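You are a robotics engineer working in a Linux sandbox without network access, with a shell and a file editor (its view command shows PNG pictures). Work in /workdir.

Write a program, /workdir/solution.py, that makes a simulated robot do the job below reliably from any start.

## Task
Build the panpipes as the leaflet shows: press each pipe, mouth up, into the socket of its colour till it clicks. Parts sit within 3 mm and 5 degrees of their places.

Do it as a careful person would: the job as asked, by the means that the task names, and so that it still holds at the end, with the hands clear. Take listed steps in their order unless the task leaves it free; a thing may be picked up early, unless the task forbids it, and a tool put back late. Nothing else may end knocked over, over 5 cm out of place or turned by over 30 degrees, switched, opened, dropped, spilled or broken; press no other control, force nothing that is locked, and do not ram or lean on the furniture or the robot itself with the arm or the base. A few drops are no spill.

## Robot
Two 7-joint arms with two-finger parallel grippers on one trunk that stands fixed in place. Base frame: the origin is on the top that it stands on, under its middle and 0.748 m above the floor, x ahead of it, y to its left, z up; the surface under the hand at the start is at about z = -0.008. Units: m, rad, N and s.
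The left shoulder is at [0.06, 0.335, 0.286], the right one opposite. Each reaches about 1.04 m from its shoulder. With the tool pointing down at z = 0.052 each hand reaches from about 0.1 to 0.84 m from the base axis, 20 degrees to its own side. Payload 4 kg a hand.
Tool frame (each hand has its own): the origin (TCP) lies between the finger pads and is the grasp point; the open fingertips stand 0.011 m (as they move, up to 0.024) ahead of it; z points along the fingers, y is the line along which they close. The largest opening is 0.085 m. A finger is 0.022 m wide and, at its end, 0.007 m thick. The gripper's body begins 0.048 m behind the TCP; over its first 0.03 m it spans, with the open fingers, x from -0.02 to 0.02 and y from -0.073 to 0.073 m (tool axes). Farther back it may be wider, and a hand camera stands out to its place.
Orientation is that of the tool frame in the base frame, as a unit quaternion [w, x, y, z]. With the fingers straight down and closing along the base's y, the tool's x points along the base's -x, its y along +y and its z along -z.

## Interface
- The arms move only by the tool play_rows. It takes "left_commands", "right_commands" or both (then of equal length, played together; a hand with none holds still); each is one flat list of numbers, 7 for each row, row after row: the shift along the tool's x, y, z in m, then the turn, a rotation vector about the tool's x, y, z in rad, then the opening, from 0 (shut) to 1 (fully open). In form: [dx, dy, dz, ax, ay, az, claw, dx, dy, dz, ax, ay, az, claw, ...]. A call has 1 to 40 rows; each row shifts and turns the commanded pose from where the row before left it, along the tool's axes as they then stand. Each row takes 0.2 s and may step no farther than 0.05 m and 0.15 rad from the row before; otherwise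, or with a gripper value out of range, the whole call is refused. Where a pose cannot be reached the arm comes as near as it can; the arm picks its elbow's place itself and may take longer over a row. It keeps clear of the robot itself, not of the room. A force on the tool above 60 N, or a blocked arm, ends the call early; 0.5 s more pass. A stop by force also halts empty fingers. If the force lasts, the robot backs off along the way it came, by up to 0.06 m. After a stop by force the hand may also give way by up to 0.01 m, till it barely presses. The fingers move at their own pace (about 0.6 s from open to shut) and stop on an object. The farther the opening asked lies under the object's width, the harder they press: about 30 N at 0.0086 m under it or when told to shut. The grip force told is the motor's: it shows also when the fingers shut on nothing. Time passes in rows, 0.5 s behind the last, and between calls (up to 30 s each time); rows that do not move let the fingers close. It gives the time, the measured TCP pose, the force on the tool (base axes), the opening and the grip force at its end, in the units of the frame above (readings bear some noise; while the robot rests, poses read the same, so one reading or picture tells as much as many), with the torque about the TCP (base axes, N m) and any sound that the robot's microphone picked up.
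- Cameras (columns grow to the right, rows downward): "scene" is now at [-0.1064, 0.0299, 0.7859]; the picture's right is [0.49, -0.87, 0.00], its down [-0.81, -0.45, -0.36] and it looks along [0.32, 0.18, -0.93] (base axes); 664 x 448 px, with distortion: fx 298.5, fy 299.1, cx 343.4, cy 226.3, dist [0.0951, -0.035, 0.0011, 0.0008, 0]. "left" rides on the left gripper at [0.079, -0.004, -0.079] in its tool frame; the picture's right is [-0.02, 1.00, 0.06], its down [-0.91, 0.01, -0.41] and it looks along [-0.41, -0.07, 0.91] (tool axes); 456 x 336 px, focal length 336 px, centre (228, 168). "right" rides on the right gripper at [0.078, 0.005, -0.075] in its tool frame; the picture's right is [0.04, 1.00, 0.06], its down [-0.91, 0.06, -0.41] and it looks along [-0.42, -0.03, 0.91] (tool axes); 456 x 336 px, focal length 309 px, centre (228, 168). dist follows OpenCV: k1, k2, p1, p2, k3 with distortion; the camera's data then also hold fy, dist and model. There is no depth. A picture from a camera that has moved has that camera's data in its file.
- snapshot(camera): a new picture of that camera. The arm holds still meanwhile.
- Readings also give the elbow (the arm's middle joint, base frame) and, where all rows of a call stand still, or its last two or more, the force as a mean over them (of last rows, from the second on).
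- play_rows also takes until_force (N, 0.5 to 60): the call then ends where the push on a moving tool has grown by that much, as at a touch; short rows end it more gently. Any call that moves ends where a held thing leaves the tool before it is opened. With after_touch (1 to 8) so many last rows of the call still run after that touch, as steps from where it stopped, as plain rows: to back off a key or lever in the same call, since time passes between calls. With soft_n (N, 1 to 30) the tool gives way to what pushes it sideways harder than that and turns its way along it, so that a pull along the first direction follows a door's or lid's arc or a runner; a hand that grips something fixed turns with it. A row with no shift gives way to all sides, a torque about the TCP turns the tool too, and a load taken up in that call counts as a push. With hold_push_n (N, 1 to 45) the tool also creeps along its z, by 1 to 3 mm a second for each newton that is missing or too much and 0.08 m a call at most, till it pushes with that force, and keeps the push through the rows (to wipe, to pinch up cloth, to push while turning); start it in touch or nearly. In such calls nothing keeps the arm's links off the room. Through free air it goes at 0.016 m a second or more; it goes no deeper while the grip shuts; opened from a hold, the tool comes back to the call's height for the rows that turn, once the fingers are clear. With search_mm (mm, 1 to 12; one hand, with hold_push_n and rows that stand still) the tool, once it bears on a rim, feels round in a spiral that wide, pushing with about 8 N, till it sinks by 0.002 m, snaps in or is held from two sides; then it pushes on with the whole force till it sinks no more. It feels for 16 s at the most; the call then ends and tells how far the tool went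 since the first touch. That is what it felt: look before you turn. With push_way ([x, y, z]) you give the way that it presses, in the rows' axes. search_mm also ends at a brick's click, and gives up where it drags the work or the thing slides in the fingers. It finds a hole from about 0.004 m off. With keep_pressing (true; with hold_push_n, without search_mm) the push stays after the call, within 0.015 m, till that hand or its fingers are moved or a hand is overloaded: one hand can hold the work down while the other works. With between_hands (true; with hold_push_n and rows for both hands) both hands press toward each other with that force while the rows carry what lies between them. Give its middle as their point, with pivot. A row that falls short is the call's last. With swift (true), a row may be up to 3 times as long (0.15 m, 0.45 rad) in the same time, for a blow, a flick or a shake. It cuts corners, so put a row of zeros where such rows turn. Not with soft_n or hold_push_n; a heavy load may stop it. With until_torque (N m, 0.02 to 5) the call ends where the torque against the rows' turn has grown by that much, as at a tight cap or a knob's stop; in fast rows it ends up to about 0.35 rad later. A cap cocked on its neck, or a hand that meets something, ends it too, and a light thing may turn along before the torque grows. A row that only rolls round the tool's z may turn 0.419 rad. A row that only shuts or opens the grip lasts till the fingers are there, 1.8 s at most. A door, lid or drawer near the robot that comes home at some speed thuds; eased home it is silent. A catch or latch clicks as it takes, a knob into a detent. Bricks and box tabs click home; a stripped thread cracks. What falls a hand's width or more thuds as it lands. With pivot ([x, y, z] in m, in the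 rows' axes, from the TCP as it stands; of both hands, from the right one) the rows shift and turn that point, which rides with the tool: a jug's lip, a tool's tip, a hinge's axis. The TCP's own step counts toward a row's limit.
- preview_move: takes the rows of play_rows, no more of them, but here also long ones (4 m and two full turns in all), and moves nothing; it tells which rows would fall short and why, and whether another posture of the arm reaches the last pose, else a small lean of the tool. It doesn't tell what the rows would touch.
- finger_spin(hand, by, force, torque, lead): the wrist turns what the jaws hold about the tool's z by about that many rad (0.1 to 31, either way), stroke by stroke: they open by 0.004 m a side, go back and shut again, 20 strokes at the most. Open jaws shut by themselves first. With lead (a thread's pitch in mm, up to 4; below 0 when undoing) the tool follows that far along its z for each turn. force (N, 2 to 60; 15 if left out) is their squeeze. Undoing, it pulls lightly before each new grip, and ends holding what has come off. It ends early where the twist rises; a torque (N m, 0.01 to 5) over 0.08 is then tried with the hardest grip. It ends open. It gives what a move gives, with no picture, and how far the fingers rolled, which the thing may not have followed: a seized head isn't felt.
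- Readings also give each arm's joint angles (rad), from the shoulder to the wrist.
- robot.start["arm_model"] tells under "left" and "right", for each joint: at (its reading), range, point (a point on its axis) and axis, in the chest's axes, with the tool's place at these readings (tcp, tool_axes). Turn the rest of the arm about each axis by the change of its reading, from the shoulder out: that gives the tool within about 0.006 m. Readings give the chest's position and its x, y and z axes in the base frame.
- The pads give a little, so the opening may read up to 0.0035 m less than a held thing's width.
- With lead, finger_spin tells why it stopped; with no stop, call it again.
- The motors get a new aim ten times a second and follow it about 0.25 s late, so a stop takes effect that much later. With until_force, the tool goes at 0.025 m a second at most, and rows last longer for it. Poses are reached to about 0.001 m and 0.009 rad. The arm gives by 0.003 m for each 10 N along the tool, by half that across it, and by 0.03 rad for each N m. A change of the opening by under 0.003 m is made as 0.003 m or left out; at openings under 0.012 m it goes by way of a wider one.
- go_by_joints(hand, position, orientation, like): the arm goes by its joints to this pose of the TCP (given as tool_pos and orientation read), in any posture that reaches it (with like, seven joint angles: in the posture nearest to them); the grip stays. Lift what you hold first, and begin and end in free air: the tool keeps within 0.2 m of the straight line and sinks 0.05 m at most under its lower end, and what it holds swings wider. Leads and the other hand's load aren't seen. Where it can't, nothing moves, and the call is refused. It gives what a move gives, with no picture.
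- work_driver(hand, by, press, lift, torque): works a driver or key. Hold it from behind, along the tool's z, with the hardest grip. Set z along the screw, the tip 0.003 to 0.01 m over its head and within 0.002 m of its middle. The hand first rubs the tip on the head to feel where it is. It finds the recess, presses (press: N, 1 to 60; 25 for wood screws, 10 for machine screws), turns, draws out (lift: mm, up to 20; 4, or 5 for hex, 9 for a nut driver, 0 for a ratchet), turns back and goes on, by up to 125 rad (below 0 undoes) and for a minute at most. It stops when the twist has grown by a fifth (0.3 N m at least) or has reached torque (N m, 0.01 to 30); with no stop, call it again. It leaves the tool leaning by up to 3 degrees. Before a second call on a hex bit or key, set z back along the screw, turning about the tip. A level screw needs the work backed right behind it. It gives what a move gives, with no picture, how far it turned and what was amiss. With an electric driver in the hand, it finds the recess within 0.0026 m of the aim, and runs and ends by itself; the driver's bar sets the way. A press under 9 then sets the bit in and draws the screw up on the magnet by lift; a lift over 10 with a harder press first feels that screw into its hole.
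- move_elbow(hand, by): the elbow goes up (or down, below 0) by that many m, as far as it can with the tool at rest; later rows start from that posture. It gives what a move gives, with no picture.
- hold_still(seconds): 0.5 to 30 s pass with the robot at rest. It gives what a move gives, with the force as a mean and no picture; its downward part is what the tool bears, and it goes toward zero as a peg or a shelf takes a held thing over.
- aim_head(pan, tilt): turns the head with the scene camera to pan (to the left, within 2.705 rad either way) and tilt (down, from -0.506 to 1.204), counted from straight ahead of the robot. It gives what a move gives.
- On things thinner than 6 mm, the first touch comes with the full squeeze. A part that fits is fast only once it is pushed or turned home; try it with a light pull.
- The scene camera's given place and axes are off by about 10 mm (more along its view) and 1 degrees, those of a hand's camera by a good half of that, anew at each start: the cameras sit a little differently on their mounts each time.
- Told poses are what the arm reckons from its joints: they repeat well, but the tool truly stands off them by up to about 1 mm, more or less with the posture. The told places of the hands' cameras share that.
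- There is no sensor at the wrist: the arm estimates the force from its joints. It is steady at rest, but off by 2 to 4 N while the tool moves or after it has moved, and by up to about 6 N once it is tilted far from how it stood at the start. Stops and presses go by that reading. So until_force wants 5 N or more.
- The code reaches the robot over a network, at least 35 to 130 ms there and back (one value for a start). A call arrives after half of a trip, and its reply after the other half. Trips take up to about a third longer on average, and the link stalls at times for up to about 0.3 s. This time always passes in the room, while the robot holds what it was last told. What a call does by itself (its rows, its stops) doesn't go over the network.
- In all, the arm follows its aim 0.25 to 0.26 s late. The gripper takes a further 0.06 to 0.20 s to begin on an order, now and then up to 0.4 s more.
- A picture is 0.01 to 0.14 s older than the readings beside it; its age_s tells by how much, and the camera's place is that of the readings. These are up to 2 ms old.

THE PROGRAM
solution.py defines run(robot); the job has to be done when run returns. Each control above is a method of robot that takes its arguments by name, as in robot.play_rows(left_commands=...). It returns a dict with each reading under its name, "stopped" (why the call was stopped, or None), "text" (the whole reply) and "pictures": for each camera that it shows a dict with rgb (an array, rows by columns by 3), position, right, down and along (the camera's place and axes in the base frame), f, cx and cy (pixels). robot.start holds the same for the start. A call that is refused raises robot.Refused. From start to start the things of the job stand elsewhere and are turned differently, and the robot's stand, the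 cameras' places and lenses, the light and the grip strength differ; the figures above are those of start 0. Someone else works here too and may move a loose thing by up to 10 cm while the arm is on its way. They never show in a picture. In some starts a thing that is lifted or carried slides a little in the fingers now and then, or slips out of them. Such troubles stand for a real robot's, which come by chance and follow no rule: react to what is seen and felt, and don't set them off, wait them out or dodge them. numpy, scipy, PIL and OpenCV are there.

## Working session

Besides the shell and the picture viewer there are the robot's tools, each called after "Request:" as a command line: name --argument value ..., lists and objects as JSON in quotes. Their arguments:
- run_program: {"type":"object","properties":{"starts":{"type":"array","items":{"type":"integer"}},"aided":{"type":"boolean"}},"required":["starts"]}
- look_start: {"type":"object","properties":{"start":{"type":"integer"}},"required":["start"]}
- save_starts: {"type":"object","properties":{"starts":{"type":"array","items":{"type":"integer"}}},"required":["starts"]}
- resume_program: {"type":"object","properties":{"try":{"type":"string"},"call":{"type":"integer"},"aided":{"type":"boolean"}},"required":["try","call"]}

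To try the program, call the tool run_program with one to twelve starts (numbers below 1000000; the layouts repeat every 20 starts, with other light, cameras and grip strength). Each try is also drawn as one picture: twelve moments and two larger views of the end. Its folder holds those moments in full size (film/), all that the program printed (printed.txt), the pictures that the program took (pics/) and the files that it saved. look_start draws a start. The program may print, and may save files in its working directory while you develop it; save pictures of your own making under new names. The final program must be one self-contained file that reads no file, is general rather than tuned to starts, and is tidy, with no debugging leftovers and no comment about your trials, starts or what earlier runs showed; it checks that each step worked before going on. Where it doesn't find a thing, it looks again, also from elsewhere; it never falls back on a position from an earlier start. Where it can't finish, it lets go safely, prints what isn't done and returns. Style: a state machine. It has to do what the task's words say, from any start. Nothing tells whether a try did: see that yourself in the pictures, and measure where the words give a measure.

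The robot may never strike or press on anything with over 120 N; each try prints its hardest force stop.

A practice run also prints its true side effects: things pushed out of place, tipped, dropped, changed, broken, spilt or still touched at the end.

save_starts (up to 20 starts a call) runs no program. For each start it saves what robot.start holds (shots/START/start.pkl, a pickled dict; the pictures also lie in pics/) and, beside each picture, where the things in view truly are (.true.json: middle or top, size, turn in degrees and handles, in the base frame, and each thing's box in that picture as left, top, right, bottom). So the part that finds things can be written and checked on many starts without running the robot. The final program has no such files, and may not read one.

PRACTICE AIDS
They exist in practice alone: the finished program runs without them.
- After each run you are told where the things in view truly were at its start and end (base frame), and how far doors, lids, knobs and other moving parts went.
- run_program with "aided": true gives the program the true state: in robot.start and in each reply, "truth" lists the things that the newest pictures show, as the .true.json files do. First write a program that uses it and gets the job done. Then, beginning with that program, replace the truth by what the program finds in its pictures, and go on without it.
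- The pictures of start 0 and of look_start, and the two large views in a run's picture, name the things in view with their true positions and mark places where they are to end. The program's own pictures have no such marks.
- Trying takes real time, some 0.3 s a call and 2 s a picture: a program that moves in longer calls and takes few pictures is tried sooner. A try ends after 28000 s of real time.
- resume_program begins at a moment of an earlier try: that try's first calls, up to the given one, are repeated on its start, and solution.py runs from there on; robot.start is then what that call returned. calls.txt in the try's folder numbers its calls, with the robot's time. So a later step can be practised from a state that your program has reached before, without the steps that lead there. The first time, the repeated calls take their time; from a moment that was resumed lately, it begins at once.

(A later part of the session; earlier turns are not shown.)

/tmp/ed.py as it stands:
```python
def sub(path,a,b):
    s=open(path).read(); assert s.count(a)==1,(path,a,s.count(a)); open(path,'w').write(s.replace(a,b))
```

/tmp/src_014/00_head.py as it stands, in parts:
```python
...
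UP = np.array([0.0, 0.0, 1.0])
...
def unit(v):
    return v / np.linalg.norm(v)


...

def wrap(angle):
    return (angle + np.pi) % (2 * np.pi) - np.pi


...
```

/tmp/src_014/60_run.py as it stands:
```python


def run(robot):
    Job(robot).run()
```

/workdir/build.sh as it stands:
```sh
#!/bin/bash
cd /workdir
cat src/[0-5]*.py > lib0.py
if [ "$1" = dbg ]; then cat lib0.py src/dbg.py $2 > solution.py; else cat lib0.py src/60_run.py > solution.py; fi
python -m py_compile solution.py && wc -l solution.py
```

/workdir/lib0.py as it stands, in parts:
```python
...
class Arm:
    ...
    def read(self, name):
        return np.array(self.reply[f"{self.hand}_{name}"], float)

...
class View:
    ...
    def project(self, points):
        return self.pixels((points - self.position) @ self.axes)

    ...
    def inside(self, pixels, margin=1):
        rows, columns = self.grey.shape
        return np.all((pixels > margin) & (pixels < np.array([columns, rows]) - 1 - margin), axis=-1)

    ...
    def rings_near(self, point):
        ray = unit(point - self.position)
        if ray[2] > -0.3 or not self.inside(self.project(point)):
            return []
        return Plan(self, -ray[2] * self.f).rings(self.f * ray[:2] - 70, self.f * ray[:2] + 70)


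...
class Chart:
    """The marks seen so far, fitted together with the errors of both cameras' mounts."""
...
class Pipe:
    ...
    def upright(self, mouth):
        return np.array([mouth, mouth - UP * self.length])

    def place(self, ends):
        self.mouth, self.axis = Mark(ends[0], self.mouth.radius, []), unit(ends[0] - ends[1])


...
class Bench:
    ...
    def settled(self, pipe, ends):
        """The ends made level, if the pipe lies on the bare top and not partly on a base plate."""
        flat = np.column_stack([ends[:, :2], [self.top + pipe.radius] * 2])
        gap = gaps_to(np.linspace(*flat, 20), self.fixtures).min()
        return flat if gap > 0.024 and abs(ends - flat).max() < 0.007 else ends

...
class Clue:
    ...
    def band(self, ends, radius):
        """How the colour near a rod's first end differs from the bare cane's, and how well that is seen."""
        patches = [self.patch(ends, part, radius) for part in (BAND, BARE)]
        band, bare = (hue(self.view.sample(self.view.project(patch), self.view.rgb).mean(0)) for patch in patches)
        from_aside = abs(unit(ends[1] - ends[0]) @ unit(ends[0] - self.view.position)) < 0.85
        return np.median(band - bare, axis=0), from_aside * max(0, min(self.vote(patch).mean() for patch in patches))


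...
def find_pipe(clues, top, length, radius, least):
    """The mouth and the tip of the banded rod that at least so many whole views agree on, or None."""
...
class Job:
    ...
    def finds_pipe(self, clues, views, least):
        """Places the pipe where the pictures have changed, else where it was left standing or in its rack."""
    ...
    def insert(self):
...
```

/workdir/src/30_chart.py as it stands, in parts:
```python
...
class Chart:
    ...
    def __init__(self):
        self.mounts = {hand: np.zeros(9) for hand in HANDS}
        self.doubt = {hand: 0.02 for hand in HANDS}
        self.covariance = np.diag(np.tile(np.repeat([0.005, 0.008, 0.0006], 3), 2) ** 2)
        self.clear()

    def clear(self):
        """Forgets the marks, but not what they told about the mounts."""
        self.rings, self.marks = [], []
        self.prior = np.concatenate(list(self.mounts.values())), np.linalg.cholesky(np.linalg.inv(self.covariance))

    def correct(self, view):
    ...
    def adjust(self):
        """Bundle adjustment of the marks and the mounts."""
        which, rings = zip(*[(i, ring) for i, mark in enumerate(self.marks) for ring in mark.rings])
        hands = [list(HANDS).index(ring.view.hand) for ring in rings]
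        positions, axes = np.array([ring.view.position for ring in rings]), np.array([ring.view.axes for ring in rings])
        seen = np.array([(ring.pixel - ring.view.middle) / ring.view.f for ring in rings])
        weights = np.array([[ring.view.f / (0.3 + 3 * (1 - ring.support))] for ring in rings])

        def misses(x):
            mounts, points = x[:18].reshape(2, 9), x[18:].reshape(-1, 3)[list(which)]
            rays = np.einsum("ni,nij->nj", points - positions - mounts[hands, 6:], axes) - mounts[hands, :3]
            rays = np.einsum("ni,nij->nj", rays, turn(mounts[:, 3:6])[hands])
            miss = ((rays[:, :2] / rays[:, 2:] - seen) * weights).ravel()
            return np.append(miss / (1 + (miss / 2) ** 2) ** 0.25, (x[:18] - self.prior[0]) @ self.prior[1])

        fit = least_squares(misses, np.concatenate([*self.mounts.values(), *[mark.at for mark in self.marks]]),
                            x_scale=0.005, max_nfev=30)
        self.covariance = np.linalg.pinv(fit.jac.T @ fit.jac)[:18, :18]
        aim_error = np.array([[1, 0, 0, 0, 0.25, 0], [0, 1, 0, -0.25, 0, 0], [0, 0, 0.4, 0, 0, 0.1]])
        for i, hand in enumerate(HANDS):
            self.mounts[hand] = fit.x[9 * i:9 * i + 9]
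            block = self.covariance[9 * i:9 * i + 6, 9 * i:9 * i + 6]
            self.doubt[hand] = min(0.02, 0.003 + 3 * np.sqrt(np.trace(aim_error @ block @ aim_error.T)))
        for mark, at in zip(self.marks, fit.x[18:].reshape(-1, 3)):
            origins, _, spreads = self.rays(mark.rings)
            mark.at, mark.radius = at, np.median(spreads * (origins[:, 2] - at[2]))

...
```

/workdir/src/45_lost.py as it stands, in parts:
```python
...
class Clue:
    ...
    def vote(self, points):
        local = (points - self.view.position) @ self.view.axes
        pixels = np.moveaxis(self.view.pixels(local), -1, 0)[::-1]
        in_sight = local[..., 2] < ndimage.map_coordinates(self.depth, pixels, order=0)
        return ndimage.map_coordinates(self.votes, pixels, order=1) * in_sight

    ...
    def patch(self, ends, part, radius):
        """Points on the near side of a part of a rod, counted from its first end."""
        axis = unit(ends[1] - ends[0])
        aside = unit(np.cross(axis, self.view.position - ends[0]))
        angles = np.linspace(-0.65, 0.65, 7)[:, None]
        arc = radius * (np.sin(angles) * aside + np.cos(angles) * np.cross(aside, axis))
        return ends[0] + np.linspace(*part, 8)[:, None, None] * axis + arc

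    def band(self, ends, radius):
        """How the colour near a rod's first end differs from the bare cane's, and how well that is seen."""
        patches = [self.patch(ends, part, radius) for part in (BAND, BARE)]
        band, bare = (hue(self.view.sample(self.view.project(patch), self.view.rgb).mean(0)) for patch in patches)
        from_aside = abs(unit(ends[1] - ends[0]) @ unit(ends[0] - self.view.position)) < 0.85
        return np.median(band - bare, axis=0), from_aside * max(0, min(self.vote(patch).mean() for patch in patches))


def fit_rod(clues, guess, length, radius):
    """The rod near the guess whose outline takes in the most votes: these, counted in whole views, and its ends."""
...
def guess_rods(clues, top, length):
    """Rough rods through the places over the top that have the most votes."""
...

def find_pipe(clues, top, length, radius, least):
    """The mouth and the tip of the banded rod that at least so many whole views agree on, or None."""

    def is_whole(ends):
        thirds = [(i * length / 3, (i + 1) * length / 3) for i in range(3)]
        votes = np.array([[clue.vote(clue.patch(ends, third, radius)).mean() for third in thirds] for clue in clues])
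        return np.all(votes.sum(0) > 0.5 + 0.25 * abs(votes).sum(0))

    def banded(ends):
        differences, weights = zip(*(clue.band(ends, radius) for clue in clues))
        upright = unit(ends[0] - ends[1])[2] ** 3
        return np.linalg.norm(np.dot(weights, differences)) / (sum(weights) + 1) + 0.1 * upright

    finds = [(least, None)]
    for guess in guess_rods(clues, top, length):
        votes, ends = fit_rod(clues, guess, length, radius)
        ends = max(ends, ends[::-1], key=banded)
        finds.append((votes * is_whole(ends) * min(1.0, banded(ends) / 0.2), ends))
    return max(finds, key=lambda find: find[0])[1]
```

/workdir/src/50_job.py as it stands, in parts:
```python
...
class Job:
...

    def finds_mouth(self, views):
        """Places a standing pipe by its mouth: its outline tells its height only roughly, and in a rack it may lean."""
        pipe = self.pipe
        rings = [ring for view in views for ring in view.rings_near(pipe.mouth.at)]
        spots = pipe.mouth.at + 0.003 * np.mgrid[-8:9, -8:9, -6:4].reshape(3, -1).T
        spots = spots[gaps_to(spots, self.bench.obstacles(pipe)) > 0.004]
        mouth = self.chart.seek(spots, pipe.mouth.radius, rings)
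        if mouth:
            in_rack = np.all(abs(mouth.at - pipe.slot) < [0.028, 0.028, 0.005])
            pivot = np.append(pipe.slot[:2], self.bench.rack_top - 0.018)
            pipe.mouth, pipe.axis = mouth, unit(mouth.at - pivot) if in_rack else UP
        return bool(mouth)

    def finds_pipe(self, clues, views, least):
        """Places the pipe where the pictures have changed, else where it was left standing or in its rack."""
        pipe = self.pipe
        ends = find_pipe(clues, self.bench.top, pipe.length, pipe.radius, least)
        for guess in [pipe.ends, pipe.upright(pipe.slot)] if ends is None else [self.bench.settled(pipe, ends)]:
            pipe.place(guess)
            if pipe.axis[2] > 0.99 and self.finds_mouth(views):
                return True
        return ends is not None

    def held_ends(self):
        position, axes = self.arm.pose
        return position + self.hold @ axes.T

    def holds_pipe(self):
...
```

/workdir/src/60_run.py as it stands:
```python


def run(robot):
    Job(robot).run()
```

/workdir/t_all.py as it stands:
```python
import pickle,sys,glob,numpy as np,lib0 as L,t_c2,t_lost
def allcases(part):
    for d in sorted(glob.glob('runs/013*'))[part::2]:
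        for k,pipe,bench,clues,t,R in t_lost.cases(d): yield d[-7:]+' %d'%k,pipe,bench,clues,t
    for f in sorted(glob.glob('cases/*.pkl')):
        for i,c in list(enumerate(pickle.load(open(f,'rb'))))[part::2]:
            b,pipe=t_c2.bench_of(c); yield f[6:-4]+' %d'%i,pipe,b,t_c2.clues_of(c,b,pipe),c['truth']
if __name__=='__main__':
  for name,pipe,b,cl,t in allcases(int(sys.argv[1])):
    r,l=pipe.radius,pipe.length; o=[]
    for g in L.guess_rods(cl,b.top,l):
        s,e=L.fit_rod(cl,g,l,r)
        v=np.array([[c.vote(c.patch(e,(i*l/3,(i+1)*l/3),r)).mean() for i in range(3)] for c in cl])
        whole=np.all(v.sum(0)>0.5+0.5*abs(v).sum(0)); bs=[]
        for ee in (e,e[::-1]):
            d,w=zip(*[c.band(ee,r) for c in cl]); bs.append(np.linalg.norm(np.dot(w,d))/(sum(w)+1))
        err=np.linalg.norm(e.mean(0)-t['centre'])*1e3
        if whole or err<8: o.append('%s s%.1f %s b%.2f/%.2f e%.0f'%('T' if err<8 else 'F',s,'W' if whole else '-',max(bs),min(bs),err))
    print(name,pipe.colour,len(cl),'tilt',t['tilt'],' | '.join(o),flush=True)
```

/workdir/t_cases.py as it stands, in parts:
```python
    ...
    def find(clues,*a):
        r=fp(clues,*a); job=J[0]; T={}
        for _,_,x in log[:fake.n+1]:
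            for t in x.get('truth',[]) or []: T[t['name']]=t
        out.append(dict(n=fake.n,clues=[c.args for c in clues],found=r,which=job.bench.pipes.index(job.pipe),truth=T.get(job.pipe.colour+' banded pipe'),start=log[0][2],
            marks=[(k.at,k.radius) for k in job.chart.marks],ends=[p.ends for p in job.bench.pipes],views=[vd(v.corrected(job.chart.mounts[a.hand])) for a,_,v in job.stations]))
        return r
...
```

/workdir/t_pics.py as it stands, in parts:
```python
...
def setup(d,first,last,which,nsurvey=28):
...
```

```bash
cd /workdir && ./build.sh >/dev/null && export OMP_NUM_THREADS=1 && cat > /tmp/a.py <<'E'
import sys; sys.path.insert(0,'/workdir')
from t_pics import *
job,views,cl=setup('runs/016_start0',115,135,3); pipe=job.pipe; l,r=pipe.length,pipe.radius
e=L.find_pipe(cl,job.bench.top,l,r,3); print(e,l,r,job.bench.top)
for ee in (e,e[::-1]):
    d,w=zip(*[c.band(ee,r) for c in cl]); print(np.linalg.norm(np.dot(w,d))/(sum(w)+1),sum(w))
    print(np.c_[np.array(d),w])
print(job.finds_pipe(cl,views,3),pipe.ends,len(pipe.mouth.rings))
ims=[]
for c in cl:
    p=c.view.project(e); m=p.mean(0)
    if c.view.inside(m):
        im=cv2.getRectSubPix(c.view.rgb.astype(np.uint8),(140,140),tuple(map(float,m))); im=cv2.resize(im,None,fx=2,fy=2,interpolation=cv2.INTER_CUBIC)
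        for q,col in zip(p,((255,0,0),(0,0,255))): cv2.circle(im,tuple(int(x) for x in (q-m+70)*2),2,col,-1)
        ims.append(im)
while len(ims)%6: ims.append(ims[0]*0)
cv2.imwrite('/tmp/m.png',np.vstack([np.hstack(ims[i:i+6]) for i in range(0,len(ims),6)])[...,::-1])
E
python /tmp/a.py
```

```text
[[ 0.2    0.089  0.133]
 [ 0.202  0.09  -0.006]] 0.13880249151090107 0.009305375554562373 -0.007117077009732093
0.0040891855 5.0
[[-0.017 -0.     0.018  0.   ]
 [ 0.006 -0.005 -0.004  0.   ]
 [ 0.02   0.007 -0.028  1.   ]
 [ 0.05   0.016 -0.065  0.   ]
 [ 0.021  0.021 -0.042  0.   ]
 [-0.002 -0.005  0.     0.   ]
 [-0.011  0.003  0.018  0.   ]
 [-0.007  0.001  0.006  1.   ]
 [-0.016  0.001  0.013  1.   ]
 [ 0.004 -0.004 -0.     0.   ]
 [ 0.019  0.012 -0.031  0.   ]
 [-0.021 -0.006  0.028  0.   ]
 [ 0.022  0.018 -0.049  0.   ]
 [-0.005  0.013 -0.008  0.   ]
 [ 0.006  0.005 -0.008  0.   ]
 [-0.012 -0.002  0.015  1.   ]
 [-0.006  0.001  0.005  1.   ]
 [ 0.031  0.016 -0.047  0.   ]
 [ 0.01   0.007 -0.027  0.   ]
 [-0.026 -0.018  0.045  0.   ]
 [-0.002  0.001 -0.006  0.   ]]
0.0 0.0
[[-0.178  0.318 -0.117  0.   ]
 [-0.374  0.291  0.066  0.   ]
 [-0.669  0.148  0.526  0.   ]
 [-0.389  0.302  0.091  0.   ]
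 [-0.109  0.344 -0.198  0.   ]
 [-0.47   0.261  0.209  0.   ]
 [ 0.079  0.352 -0.369  0.   ]
 [-0.611  0.324  0.337  0.   ]
 [-0.664  0.259  0.445  0.   ]
 [-0.52   0.266  0.295  0.   ]
 [-0.361  0.234  0.098  0.   ]
 [ 0.     0.002 -0.002  0.   ]
 [-0.115  0.203 -0.087  0.   ]
 [ 0.039  0.068 -0.1    0.   ]
 [-0.124  0.172 -0.007  0.   ]
 [-0.691  0.301  0.411  0.   ]
 [-0.636  0.318  0.318  0.   ]
 [-0.114  0.116 -0.003  0.   ]
 [-0.148  0.234 -0.085  0.   ]
 [-0.625  0.183  0.425  0.   ]
 [-0.593  0.169  0.426  0.   ]]
True [[ 0.2    0.089  0.133]
 [ 0.202  0.09  -0.006]] 0
```

View /tmp/m.png

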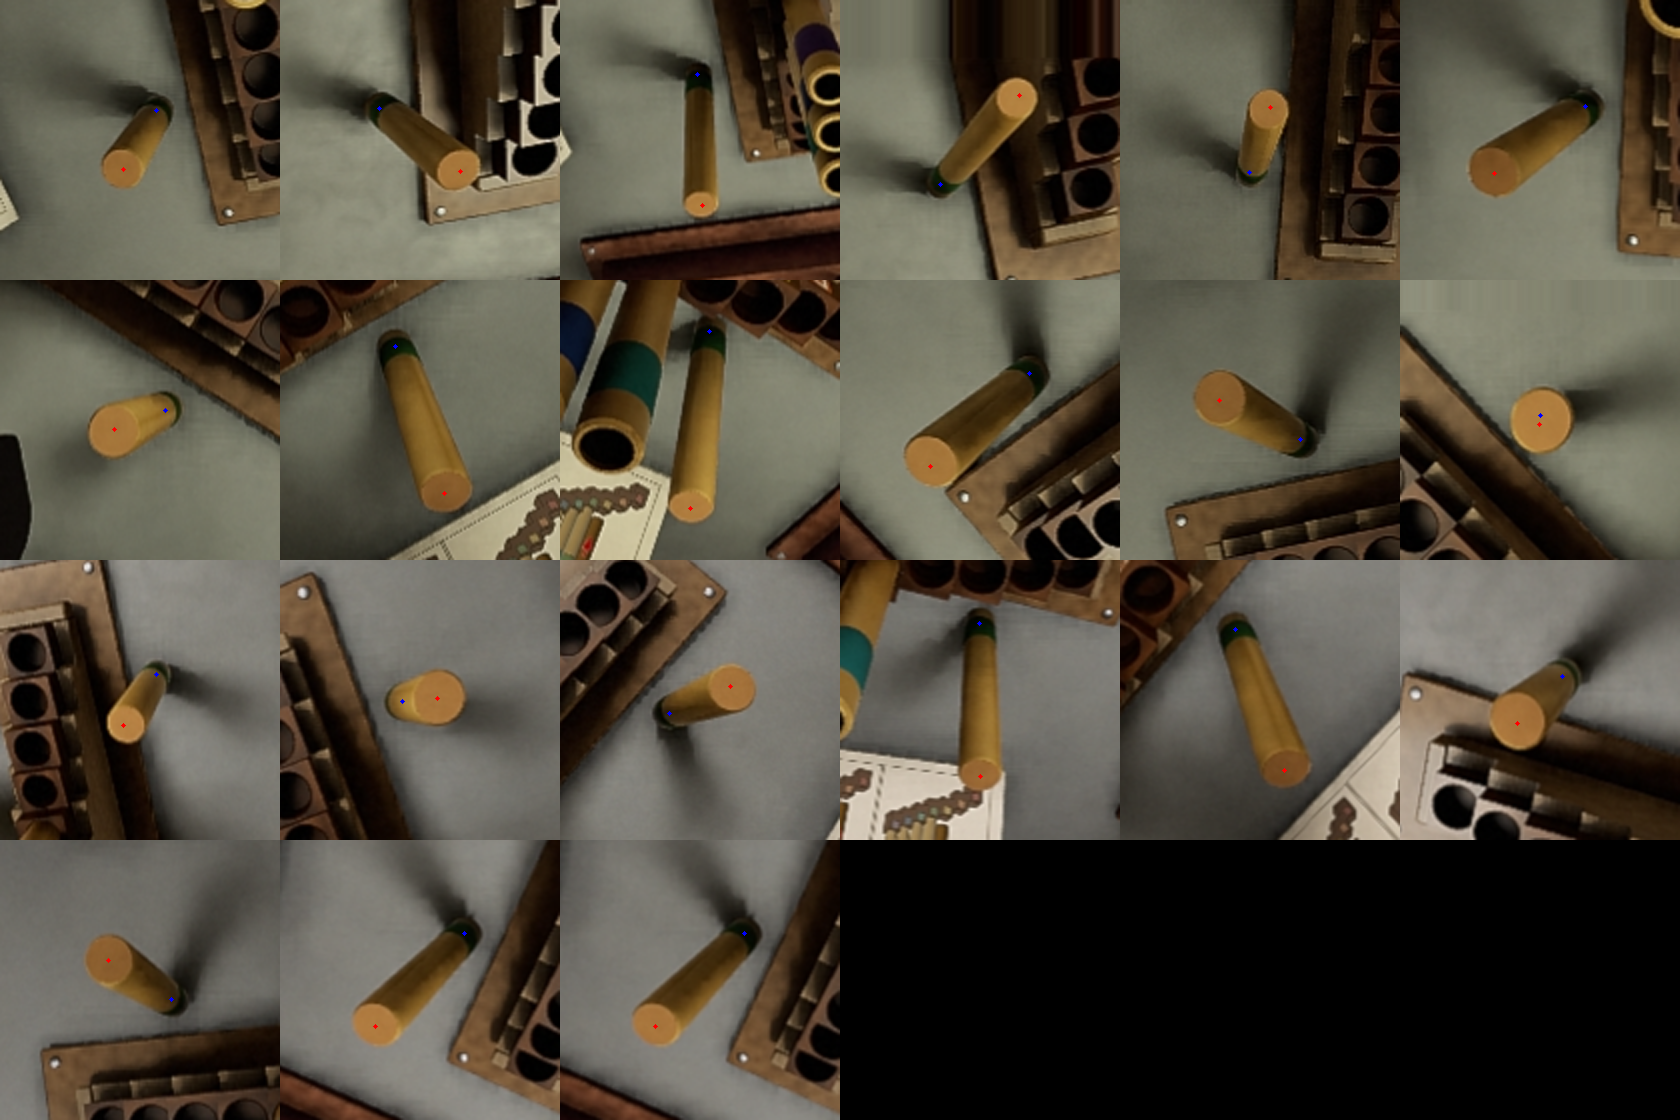

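```bash
cd /workdir && export OMP_NUM_THREADS=1 && (python t_all.py 0 > /tmp/old0.txt 2>&1 & python t_all.py 1 > /tmp/old1.txt 2>&1; wait) && cat /tmp/old0.txt /tmp/old1.txt | cut -c1-170
```

```text
start13 1 purple 28 tilt 74 T s14.2 W b1.17/0.17 e2 | T s11.0 W b1.17/0.16 e2 | T s12.2 W b1.17/0.16 e2 | T s9.5 W b1.17/0.16 e2
start13 2 blue 28 tilt 90 T s18.8 W b1.59/0.02 e4 | T s16.6 W b1.60/0.02 e4 | T s14.7 W b1.60/0.02 e4 | T s10.3 W b1.62/0.02 e3
start13 3 teal 28 tilt 90 F s16.7 W b0.65/0.03 e83 | F s18.1 W b0.45/0.03 e83 | T s16.2 W b1.58/0.05 e3 | T s14.3 W b1.57/0.05 e3 | F s14.9 W b1.64/0.01 e76
start13 4 yellow 28 tilt 90 T s17.6 W b0.34/0.00 e1 | T s17.1 W b0.34/0.00 e1 | T s15.3 W b0.34/0.00 e1
start13 5 orange 28 tilt 90 T s20.1 W b0.55/0.02 e2 | T s18.2 W b0.55/0.02 e2 | T s20.6 W b0.55/0.02 e1 | T s16.6 W b0.55/0.02 e2 | T s14.9 W b0.55/0.02 e2
start13 6 red 28 tilt 109 T s15.5 W b0.81/0.01 e2 | T s17.3 W b0.80/0.01 e3 | T s13.4 W b0.81/0.01 e1 | T s11.8 W b0.82/0.01 e1
_start8 1 purple 28 tilt 90 T s23.5 W b1.38/0.11 e1 | T s21.1 W b1.38/0.11 e1 | T s18.7 W b1.37/0.13 e1
_start8 2 blue 28 tilt 90 T s14.0 W b1.56/0.05 e1 | T s8.3 W b1.56/0.05 e0 | T s12.5 W b1.56/0.05 e1
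_start8 3 teal 28 tilt 90 T s22.3 W b1.62/0.02 e1 | T s20.2 W b1.62/0.02 e1 | T s18.0 W b1.62/0.02 e1 | T s9.6 W b1.56/0.04 e3
_start8 4 yellow 28 tilt 90 T s21.4 W b0.46/0.03 e1 | T s20.3 W b0.46/0.03 e1 | T s13.1 W b0.45/0.03 e1 | T s18.2 W b0.45/0.03 e1 | T s14.0 W b0.45/0.03 e2
_start8 5 orange 28 tilt 94 T s18.6 W b0.86/0.07 e1 | T s18.7 W b0.86/0.07 e1 | T s20.9 W b0.86/0.07 e1 | T s16.3 W b0.86/0.07 e1
_start8 6 red 28 tilt 0 T s3.6 W b0.21/0.19 e2 | T s4.4 W b0.21/0.18 e2 | T s1.1 W b0.22/0.19 e3
014_start12 0 teal 19 tilt 0 T s4.8 W b0.99/0.00 e3 | T s4.3 W b1.03/0.00 e3
014_start4 0 purple 18 tilt 90 T s12.0 W b0.97/0.01 e1 | T s10.6 W b0.97/0.01 e1 | T s9.5 W b0.97/0.01 e1 | T s7.8 W b0.98/0.01 e1
014_start4 2 purple 18 tilt 90 T s21.5 W b1.09/0.00 e1 | T s18.8 W b1.09/0.00 e1 | T s15.5 W b1.07/0.00 e1
014_start4 4 purple 18 tilt 0 T s7.6 W b0.93/0.08 e3
014_start4 6 green 14 tilt 0 T s5.0 W b0.50/0.10 e2 | T s6.0 W b0.52/0.09 e2
014_start6 0 purple 20 tilt 90 T s14.7 W b1.07/0.16 e3 | T s16.4 W b1.07/0.16 e3 | T s12.7 W b1.07/0.16 e3 | F s6.3 W b1.07/0.22 e28
014_start6 2 purple 19 tilt 90 T s22.5 W b1.20/0.06 e1 | T s20.1 W b1.20/0.06 e1 | T s17.4 W b1.20/0.06 e1 | T s11.8 W b1.20/0.06 e1
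016_start26 0 purple 19 tilt 0 T s4.6 W b0.62/0.00 e3 | T s4.1 W b0.61/0.00 e3
016_start26 2 blue 19 tilt 90 T s19.2 W b1.36/0.02 e1 | T s16.9 W b1.36/0.02 e1 | T s14.6 W b1.37/0.02 e1
016_start26 4 blue 17 tilt 90 T s17.7 W b1.37/0.07 e2 | T s15.3 W b1.37/0.07 e2 | T s9.5 W b1.36/0.07 e2
_start5 1 purple 28 tilt 90 T s21.5 W b0.88/0.02 e3 | T s19.1 W b0.88/0.02 e3 | T s16.8 W b0.88/0.02 e2
_start5 2 blue 28 tilt 90 T s18.9 W b1.11/0.02 e3 | T s16.8 W b1.11/0.02 e3 | T s15.2 W b1.11/0.02 e3
_start5 3 teal 28 tilt 95 F s12.0 W b0.86/0.01 e50 | T s14.3 W b1.07/0.04 e2 | T s17.5 W b1.06/0.04 e2 | T s10.3 W b1.07/0.03 e2 | F s10.5 W b0.86/0.01 e50
_start5 4 green 28 tilt 0 T s6.3 W b0.44/0.03 e1 | T s5.5 W b0.44/0.03 e1 | T s6.4 W b0.42/0.03 e1
_start5 5 yellow 28 tilt 90 T s18.1 W b0.15/0.01 e2 | T s16.0 W b0.15/0.01 e2 | T s14.3 W b0.15/0.01 e2
_start5 6 orange 28 tilt 0 F s4.4 W b0.35/0.06 e12 | T s2.1 W b0.38/0.00 e2 | F s4.2 W b0.34/0.06 e11 | T s5.3 W b0.40/0.00 e4
_start9 1 purple 28 tilt 90 T s21.4 W b1.13/0.03 e2 | T s19.1 W b1.13/0.03 e2 | T s17.2 W b1.13/0.03 e2
_start9 2 blue 28 tilt 0 
_start9 3 teal 28 tilt 90 F s15.3 W b1.09/0.01 e46 | T s12.0 W b1.25/0.02 e1 | F s13.9 W b1.09/0.01 e46 | T s13.2 W b1.25/0.02 e1 | T s10.9 W b1.25/0.02 e1
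_start9 4 green 28 tilt 90 T s18.4 W b0.58/0.03 e2 | T s19.3 W b0.58/0.03 e2 | T s15.5 W b0.58/0.03 e2 | T s16.2 W b0.58/0.03 e2 | T s11.2 W b0.59/0.03 e3
_start9 5 yellow 28 tilt 90 T s16.1 W b0.22/0.02 e2 | T s14.4 W b0.22/0.02 e2 | T s12.6 W b0.22/0.02 e2
_start9 6 red 28 tilt 90 T s19.7 W b0.70/0.00 e2 | T s17.6 W b0.70/0.00 e2 | F s12.3 W b0.62/0.00 e150 | F s11.9 W b0.62/0.00 e150 | F s10.5 W b0.62/0.00 e150
014_start4 1 purple 18 tilt 90 T s21.6 W b1.09/0.01 e1 | T s19.1 W b1.09/0.01 e1 | T s16.8 W b1.08/0.01 e1
014_start4 3 purple 18 tilt 90 T s22.4 W b1.04/0.04 e2 | T s19.8 W b1.04/0.04 e2 | T s17.4 W b1.04/0.04 e2
014_start4 5 green 19 tilt 0 T s7.5 W b0.49/0.14 e3 | F s4.8 W b0.06/0.03 e117 | F s4.3 W b0.06/0.02 e118
014_start6 1 purple 17 tilt 90 T s14.6 W b1.07/0.11 e3 | T s14.0 W b1.09/0.12 e3 | T s12.6 W b1.07/0.11 e3 | T s12.0 W b1.09/0.12 e2
016_start26 1 blue 19 tilt 90 T s17.9 W b1.40/0.02 e1 | T s15.6 W b1.40/0.02 e1 | T s13.8 W b1.40/0.02 e1
016_start26 3 blue 18 tilt 90 T s16.3 W b1.41/0.04 e2 | T s12.2 W b1.41/0.04 e2 | T s14.0 W b1.41/0.04 e2
```

```bash
cd /workdir && export OMP_NUM_THREADS=1 && python - <<'E'
from ed import sub
sub('src/45_lost.py','''        from_aside = abs(unit(ends[1] - ends[0]) @ unit(ends[0] - self.view.position)) < 0.85
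''','''        from_aside = np.interp(abs(unit(ends[1] - ends[0]) @ unit(ends[0] - self.view.position)), [0.8, 0.95], [1, 0])
''')
s=open('src/45_lost.py').read(); i=s.index('def find_pipe(')
s=s[:i]+'''def find_rods(clues, top, length, radius):
    """Banded rods, the best first: how many whole views agree on each, and its mouth and tip."""

    def is_whole(ends):
        thirds = [(i * length / 3, (i + 1) * length / 3) for i in range(3)]
        votes = np.array([[clue.vote(clue.patch(ends, third, radius)).mean() for third in thirds] for clue in clues])
        return np.all(votes.sum(0) > 0.5 + 0.25 * abs(votes).sum(0))

    def banded(ends):
        differences, weights = zip(*(clue.band(ends, radius) for clue in clues))
        return np.linalg.norm(np.dot(weights, differences)) / (sum(weights) + 1)

    finds = []
    for guess in guess_rods(clues, top, length):
        votes, ends = fit_rod(clues, guess, length, radius)
        ends = max(ends, ends[::-1], key=banded)
        finds.append((votes * is_whole(ends) * min(1.0, banded(ends) / 0.2 + 0.5 * is_standing(ends)), ends))
    return sorted(finds, key=lambda find: -find[0])
'''
open('src/45_lost.py','w').write(s)
sub('src/00_head.py','''def wrap(angle):''','''def is_standing(ends):
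    return abs(unit(ends[0] - ends[1])[2]) > 0.98


def wrap(angle):''')
sub('src/50_job.py','''        """Places the pipe where the pictures have changed, else where it was left standing or in its rack."""
        pipe = self.pipe
        ends = find_pipe(clues, self.bench.top, pipe.length, pipe.radius, least)
        for guess in [pipe.ends, pipe.upright(pipe.slot)] if ends is None else [self.bench.settled(pipe, ends)]:
            pipe.place(guess)
            if pipe.axis[2] > 0.99 and self.finds_mouth(views):
                return True
        return ends is not None
''','''        """Places the pipe where the pictures have changed, else where it was left standing or in its rack.
        Seen from above, a standing pipe gets few votes, but its open mouth tells it."""
        pipe = self.pipe
        rods = find_rods(clues, self.bench.top, pipe.length, pipe.radius)
        most, best = rods[0]
        guesses = [ends for votes, ends in rods if votes > max(0.7, most / 4)]
        for ends in filter(is_standing, guesses + ([] if most > least else [pipe.ends, pipe.upright(pipe.slot)])):
            if self.finds_mouth(views, ends[ends[:, 2].argmax()]):
                return True
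        if most > least:
            pipe.place(self.bench.settled(pipe, best))
        return most > least
''')
sub('src/50_job.py','''    def finds_mouth(self, views):''','''    def finds_mouth(self, views, near):''')
sub('src/50_job.py','''view.rings_near(pipe.mouth.at)]
        spots = pipe.mouth.at + 0.003''','''view.rings_near(near)]
        spots = near + 0.003''')
E
./build.sh; cat t_c2.py; cat t_all2.py; cat t_lost.py | head -40
```

```text
1385 solution.py
import pickle,sys,time,numpy as np,cv2,lib0 as L
np.set_printoptions(suppress=True,precision=3,linewidth=200)
class R_: pass
def V(d): return L.View(d['hand'],d)
def bench_of(c):
    rb=R_(); rb.start=c['start']; arms=[L.Arm(rb,h) for h in L.HANDS]
    pipes=L.pair_up([L.Mark(a,r,[]) for a,r in c['marks']])
    b=L.Bench(pipes,arms,[V(v) for v in c['views']]) if L.Bench.__init__.__code__.co_argcount>3 else L.Bench(pipes,arms)
    for p,e in zip(pipes,c['ends']): p.place(e)
    return b,pipes[c['which']]
def clues_of(c,b,pipe):
    return [L.Clue(V(o),V(n),b.top,b.changes(pipe),np.vstack([b.obstacles(pipe),L.open_fingers(*pose)])) for o,n,pose in c['clues']]
if __name__=='__main__':
    c=pickle.load(open(sys.argv[1],'rb'))[int(sys.argv[2])]; b,pipe=bench_of(c); cl=clues_of(c,b,pipe); print(c['n'],c['found'],c['truth'])
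    ims=[]
    for k,(o,n,_) in list(zip(cl,c['clues']))[:8]:
        v=k.votes; im=np.dstack([np.clip(v,0,1)*255,np.clip(v,0,1)*255,np.clip(-v,0,1)*120]).astype(np.uint8)
        ims.append(np.vstack([o['rgb'],n['rgb'],im]))
    cv2.imwrite('/tmp/m.png',cv2.resize(np.hstack(ims[:5]),None,fx=.8,fy=.8,interpolation=cv2.INTER_AREA)[...,::-1])
    for g in L.guess_rods(cl,b.top,pipe.length): s,e=L.fit_rod(cl,g,pipe.length,pipe.radius); print('%.1f'%s,e.ravel())
import sys,numpy as np,lib0 as L
from t_all import allcases
for name,pipe,b,cl,t in allcases(int(sys.argv[1])):
    if t['tilt']>10: continue
    e=L.find_pipe(cl,b.top,pipe.length,pipe.radius,1)
    s=pipe.upright(pipe.slot) if e is None else b.settled(pipe,e); pipe.place(s); ch=L.Chart()
    m=ch.locate(pipe.mouth,[r for c in cl for r in c.view.rings_near(pipe.mouth.at)])
    tr=np.append(t['centre'][:2],t['foot_top_z'][1])
    print(name,pipe.colour,None if e is None else ((e[0]-tr)*1e3).round(1),((s[0]-tr)*1e3).round(1),m and ((m.at-tr)*1e3).round(1),m and len(m.rings),flush=True)
import pickle,sys,time,numpy as np,cv2,lib0 as L
np.set_printoptions(suppress=True,precision=3,linewidth=200)
class R_: pass
def cases(d,only=None):
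    start,R=pickle.load(open(d+'/rounds.pkl','rb')); rb=R_(); rb.start=start
    arms=[L.Arm(rb,h) for h in L.HANDS]; M=R[0]['mounts']
    pipes=L.pair_up([L.Mark(a,r,[]) for a,r in R[0]['marks']]); bench=L.Bench(pipes,arms,[L.View(v['hand'],v).corrected(M[v['hand']]) for v in R[0]['views'] if v])
    for k in range(1,len(R)):
        if only and k not in only: continue
        pipe=pipes[R[k]['pipe']]; clues=[]
        others=np.vstack([np.zeros((0,4))]+[L.column(m-L.UP*p.length,m,p.radius) for p,s in zip(pipes,R[k]['seated']) for m in ([p.slot,p.home] if s else [p.slot] if p is pipe else [])])
        for a,b in zip(R[k-1]['views'],R[k]['views']):
            if a is None or b is None: continue
            o,n=[L.View(v['hand'],v).corrected(M[v['hand']]) for v in (a,b)]
            arm=arms[n.hand=='right']; pic=start['pictures'][n.hand]; C=np.array([pic['right'],pic['down'],pic['along']]).T
            p0,A0=arm.pose; A=n.axes@C.T@A0; p=n.position-A@arm.eye
            fingers=np.vstack([L.column(p+A@[0,y*1.15,-0.06],p+A@[0,y,0.008],0.011) for y in (-0.047,0.047)])
            clues.append(L.Clue(o,n,bench.top,others,np.vstack([fingers,bench.fixtures]+[L.post(p.home if s else p.slot,p.radius) for i,(p,s) in enumerate(zip(pipes,R[k]['seated'])) if s or i>R[k]['pipe']])))
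        yield k,pipe,bench,clues,R[k]['truth'][pipe.colour+' banded pipe'],R
def bands(clues,ends,pipe):
    o=[]
    for e in (ends,ends[::-1]):
        d,w=zip(*[c.band(e,pipe.radius) for c in clues]); o.append('%s %.0f'%((100*np.array(w)@np.array(d)/(sum(w)+1)).round().astype(int),sum(w)))
    return ' | '.join(o)
if __name__=='__main__':
  out={}
  for d in sys.argv[1:]:
    for k,pipe,bench,clues,t,R in cases(d):
        t0=time.time(); ends=L.find_pipe(clues,bench.top,pipe.length,pipe.radius)
        if ends is None: print(d[-7:],k,'None',t['centre']); continue
        ax=L.unit(ends[0]-ends[1])
        print(d[-7:],k,pipe.colour[:6].ljust(6),'err',((ends.mean(0)-t['centre'])*1e3).round(1),'tilt %.1f/%d'%(np.degrees(np.arccos(ax[2])),t['tilt']),bands(clues,ends,pipe),'%.1fs'%(time.time()-t0),flush=True)
        out[d,k]=(R[k]['pipe'],ends)
  pickle.dump(out,open('/tmp/ends_%s.pkl'%sys.argv[1][-1],'wb'))
```

```bash
cd /workdir && export OMP_NUM_THREADS=1 && cat > t_all3.py <<'E'
import sys,numpy as np,lib0 as L
from t_all import allcases
from t_pics import setup
class J(L.Job):
    def __init__(s): pass
def report(name,job,cl,views,t):
    pipe=job.pipe; ok=job.finds_pipe(cl,views,3); ok1=ok or job.finds_pipe(cl,views,1)
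    print(name,pipe.colour,'found',ok,ok1,'err',((pipe.ends.mean(0)-t['centre'])*1e3).round(0),'tilt %.0f/%d'%(np.degrees(np.arccos(pipe.axis[2])),t['tilt']),'rings',len(pipe.mouth.rings),flush=True)
k=int(sys.argv[1])
for name,pipe,b,cl,t in allcases(k):
    job=J(); job.pipe,job.bench,job.chart=pipe,b,L.Chart(); report(name,job,cl,[c.view for c in cl],t)
for a,t in [(('runs/016_start0',115,135,3),dict(centre=[.201,.089,.062],tilt=180)),(('runs/016_start11',102,129,3),dict(centre=[.312,.245,.07],tilt=0))][k:k+1]:
    job,views,cl=setup(*a); report(a[0],job,cl,views,t)
E
(python t_all3.py 0 > /tmp/n0.txt 2>&1 & python t_all3.py 1 > /tmp/n1.txt 2>&1; wait) && cat /tmp/n0.txt /tmp/n1.txt | cut -c1-170
```

```text
start13 1 purple found True True err [ 1. -1. -1.] tilt 75/74 rings 0
start13 2 blue found True True err [-1. -1.  4.] tilt 89/90 rings 0
start13 3 teal found True True err [-70. -46.  -0.] tilt 103/90 rings 0
start13 4 yellow found True True err [-1.  1.  1.] tilt 90/90 rings 0
start13 5 orange found True True err [-1.  1.  1.] tilt 89/90 rings 0
start13 6 red found True True err [ 1. -0.  3.] tilt 108/109 rings 0
_start8 1 purple found True True err [-0.  0.  0.] tilt 90/90 rings 0
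_start8 2 blue found True True err [-0. -0.  0.] tilt 90/90 rings 0
_start8 3 teal found True True err [-0.  0.  0.] tilt 91/90 rings 0
_start8 4 yellow found True True err [-1.  1.  1.] tilt 90/90 rings 0
_start8 5 orange found True True err [ 1. -0. -0.] tilt 93/94 rings 0
_start8 6 red found True True err [-0.  1. -0.] tilt 0/0 rings 5
014_start12 0 teal found True True err [ 0. -1. -0.] tilt 0/0 rings 18
014_start4 0 purple found True True err [-0. -0. -0.] tilt 89/90 rings 0
014_start4 2 purple found True True err [-0. -1. -0.] tilt 90/90 rings 0
014_start4 4 purple found True True err [ 0. -1.  0.] tilt 0/0 rings 16
014_start4 6 green found True True err [-0. -0. -0.] tilt 0/0 rings 12
014_start6 0 purple found True True err [ 1. -2. -2.] tilt 88/90 rings 0
014_start6 2 purple found True True err [ 1. -1.  0.] tilt 90/90 rings 0
016_start26 0 purple found True True err [-0. -0.  1.] tilt 0/0 rings 18
016_start26 2 blue found True True err [-0. -1.  1.] tilt 90/90 rings 0
016_start26 4 blue found True True err [-0. -1.  1.] tilt 90/90 rings 0
runs/016_start0 green found True True err [-0.  0.  2.] tilt 179/180 rings 0
_start5 1 purple found True True err [ 1. -1. -2.] tilt 90/90 rings 0
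_start5 2 blue found True True err [ 2. -0. -2.] tilt 90/90 rings 0
_start5 3 teal found True True err [ 1. -1. -1.] tilt 93/95 rings 0
_start5 4 green found True True err [ 0. -0. -2.] tilt 0/0 rings 17
_start5 5 yellow found True True err [ 1. -1. -0.] tilt 90/90 rings 0
_start5 6 orange found True True err [ 1. -1. -1.] tilt 0/0 rings 17
_start9 1 purple found True True err [ 1.  0. -1.] tilt 90/90 rings 0
_start9 2 blue found True True err [ 0. -0.  0.] tilt 1/0 rings 7
_start9 3 teal found True True err [-38. -25.  -2.] tilt 92/90 rings 0
_start9 4 green found True True err [ 1.  1. -2.] tilt 93/90 rings 0
_start9 5 yellow found True True err [-0.  1.  0.] tilt 90/90 rings 0
_start9 6 red found True True err [ 1.  0. -0.] tilt 90/90 rings 0
014_start4 1 purple found True True err [ 0. -1. -0.] tilt 90/90 rings 0
014_start4 3 purple found True True err [-1. -2. -0.] tilt 90/90 rings 0
014_start4 5 green found True True err [-0. -0. -0.] tilt 0/0 rings 19
014_start6 1 purple found True True err [ 1. -2. -2.] tilt 88/90 rings 0
016_start26 1 blue found True True err [-1. -0.  1.] tilt 90/90 rings 0
016_start26 3 blue found True True err [-1. -1.  1.] tilt 90/90 rings 0
runs/016_start11 green found True True err [ 0. 16. -2.] tilt 15/0 rings 7
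```

```bash
cd /workdir && for d in runs/016_start*; do echo $d $(tail -2 $d/printed.txt | head -1); done; grep -h "TRUTH search" runs/016*/dbg.txt | awk '{for(i=1;i<=NF;i++) if($i=="tilt" && $(i+1)>1 && $(i+1)<20) print}' | cut -c1-200 | head
```

```text
runs/016_start0 All pipes have clicked home.
runs/016_start10 All pipes have clicked home.
runs/016_start11 All pipes have clicked home.
runs/016_start2 All pipes have clicked home.
runs/016_start26 Not pressed home: green
runs/016_start8 All pipes have clicked home.
TRUTH search green [0.244, -0.207, 0.077] tilt 9 [0.011, 0.144] in hand [190.8  75.7 254. ]  mid [ 0.238 -0.201  0.077] ax [0. 0. 1.] yaw -95.0
```

```bash
cd /workdir && export OMP_NUM_THREADS=1 && python - <<'E'
from ed import sub
sub('src/50_job.py','''            in_rack = np.all(abs(mouth.at - pipe.slot) < [0.028, 0.028, 0.005])
            pivot = np.append(pipe.slot[:2], self.bench.rack_top - 0.018)
            pipe.mouth, pipe.axis = mouth, unit(mouth.at - pivot) if in_rack else UP
''','''            leaning = np.array([mouth.at, np.append(pipe.slot[:2], self.bench.rack_top - 0.018)])
            in_rack = is_standing(leaning) and np.all(abs(mouth.at - pipe.slot) < [0.025, 0.025, 0.005])
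            pipe.mouth, pipe.axis = mouth, unit(leaning[0] - leaning[1]) if in_rack else UP
''')
sub('src/30_chart.py','''        self.covariance = np.diag(np.tile(np.repeat([0.005, 0.008, 0.0006], 3), 2) ** 2)
        self.clear()

    def clear(self):
        """Forgets the marks, but not what they told about the mounts."""
        self.rings, self.marks = [], []
        self.prior = np.concatenate(list(self.mounts.values())), np.linalg.cholesky(np.linalg.inv(self.covariance))
''','''        self.rings, self.marks = [], []
''')
sub('src/30_chart.py','''(x[:18] - self.prior[0]) @ self.prior[1])''','''mounts / MOUNT_PLAY)''')
sub('src/30_chart.py','''        self.covariance = np.linalg.pinv(fit.jac.T @ fit.jac)[:18, :18]''','''        covariance = np.linalg.pinv(fit.jac.T @ fit.jac)''')
sub('src/30_chart.py','''block = self.covariance[''','''block = covariance[''')
s=open('src/30_chart.py').read()
s='''

# ---------------------------------------------------------------- mouths and sockets

MOUNT_PLAY = np.repeat([0.005, 0.008, 0.0006], 3)       # how far a camera's shift, turn and arm may be off
'''+s
open('src/30_chart.py','w').write(s)
s=open('src/00_head.py').read()
open('src/00_head.py','w').write('''"""Builds the panpipes: each pipe goes from its rack into its socket and is pressed till it clicks.

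The hand cameras chart the open mouths and the sockets. The pipes' lengths and the sockets' heights rise and
fall with the leaflet's order of colours, which pairs them. The states are the methods of Job:

    survey -> choose -> approach -> grasp -> carry -> insert -> press [-> thumb] -> choose -> ...
    choose -> inspect -> finish
    any trouble -> recover -> search [-> pick_up -> put_down or roll -> search] -> approach
"""

'''+s)
E
./build.sh; sed -n 1,30p solution.py; grep -n "block = covariance" -B6 -A4 solution.py; awk 'length>120' solution.py; python -m pyflakes solution.py 2>&1 | head
```

```text
1394 solution.py
"""Builds the panpipes: each pipe goes from its rack into its socket and is pressed till it clicks.

The hand cameras chart the open mouths and the sockets. The pipes' lengths and the sockets' heights rise and
fall with the leaflet's order of colours, which pairs them. The states are the methods of Job:

    survey -> choose -> approach -> grasp -> carry -> insert -> press [-> thumb] -> choose -> ...
    choose -> inspect -> finish
    any trouble -> recover -> search [-> pick_up -> put_down or roll -> search] -> approach
"""

import copy
import itertools
from collections import namedtuple

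import cv2
import numpy as np
from scipy import ndimage
from scipy.optimize import least_squares, minimize
from scipy.spatial.distance import cdist
from scipy.spatial.transform import Rotation

UP = np.array([0.0, 0.0, 1.0])
HANDS = {"left": 1.0, "right": -1.0}


def unit(v):
    return v / np.linalg.norm(v)


def turn(rotvec):
490-        fit = least_squares(misses, np.concatenate([*self.mounts.values(), *[mark.at for mark in self.marks]]),
491-                            x_scale=0.005, max_nfev=30)
492-        covariance = np.linalg.pinv(fit.jac.T @ fit.jac)
493-        aim_error = np.array([[1, 0, 0, 0, 0.25, 0], [0, 1, 0, -0.25, 0, 0], [0, 0, 0.4, 0, 0, 0.1]])
494-        for i, hand in enumerate(HANDS):
495-            self.mounts[hand] = fit.x[9 * i:9 * i + 9]
496:            block = covariance[9 * i:9 * i + 6, 9 * i:9 * i + 6]
497-            self.doubt[hand] = min(0.02, 0.003 + 3 * np.sqrt(np.trace(aim_error @ block @ aim_error.T)))
498-        for mark, at in zip(self.marks, fit.x[18:].reshape(-1, 3)):
499-            origins, _, spreads = self.rays(mark.rings)
500-            mark.at, mark.radius = at, np.median(spreads * (origins[:, 2] - at[2]))
python3.13: No module named pyflakes
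```

View /workdir/start0/pics/000_right.png

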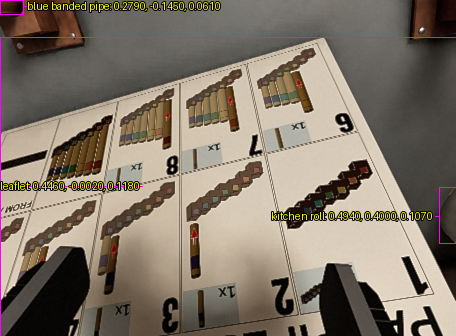

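```bash
cd /workdir && export OMP_NUM_THREADS=1 && ./build.sh && cat > /tmp/a.py <<'E'
import sys; sys.path.insert(0,'/workdir')
from t_pics import *
job,views,cl=setup('runs/016_start11',102,129,3); print(job.chart.doubt,[p.slot for p in job.bench.pipes])
print(job.finds_pipe(cl,views,3),job.pipe.ends,len(job.pipe.mouth.rings))
E
python /tmp/a.py; tail -5 solution.py; grep -n "find_pipe\|\.clear()" solution.py
```

```text
1394 solution.py
{'left': np.float64(0.0035129931695295716), 'right': np.float64(0.0035127108803295424)} [array([ 0.242, -0.153,  0.098]), array([0.264, 0.269, 0.108]), array([0.214, 0.266, 0.12 ]), array([0.313, 0.272, 0.132]), array([ 0.341, -0.146,  0.139]), array([ 0.292, -0.15 ,  0.154]), array([0.362, 0.276, 0.171])]
True [[0.312 0.245 0.129]
 [0.312 0.245 0.003]] 7
        return self.search


def run(robot):
    Job(robot).run()
1146:        self.pipe.tried.clear()
```

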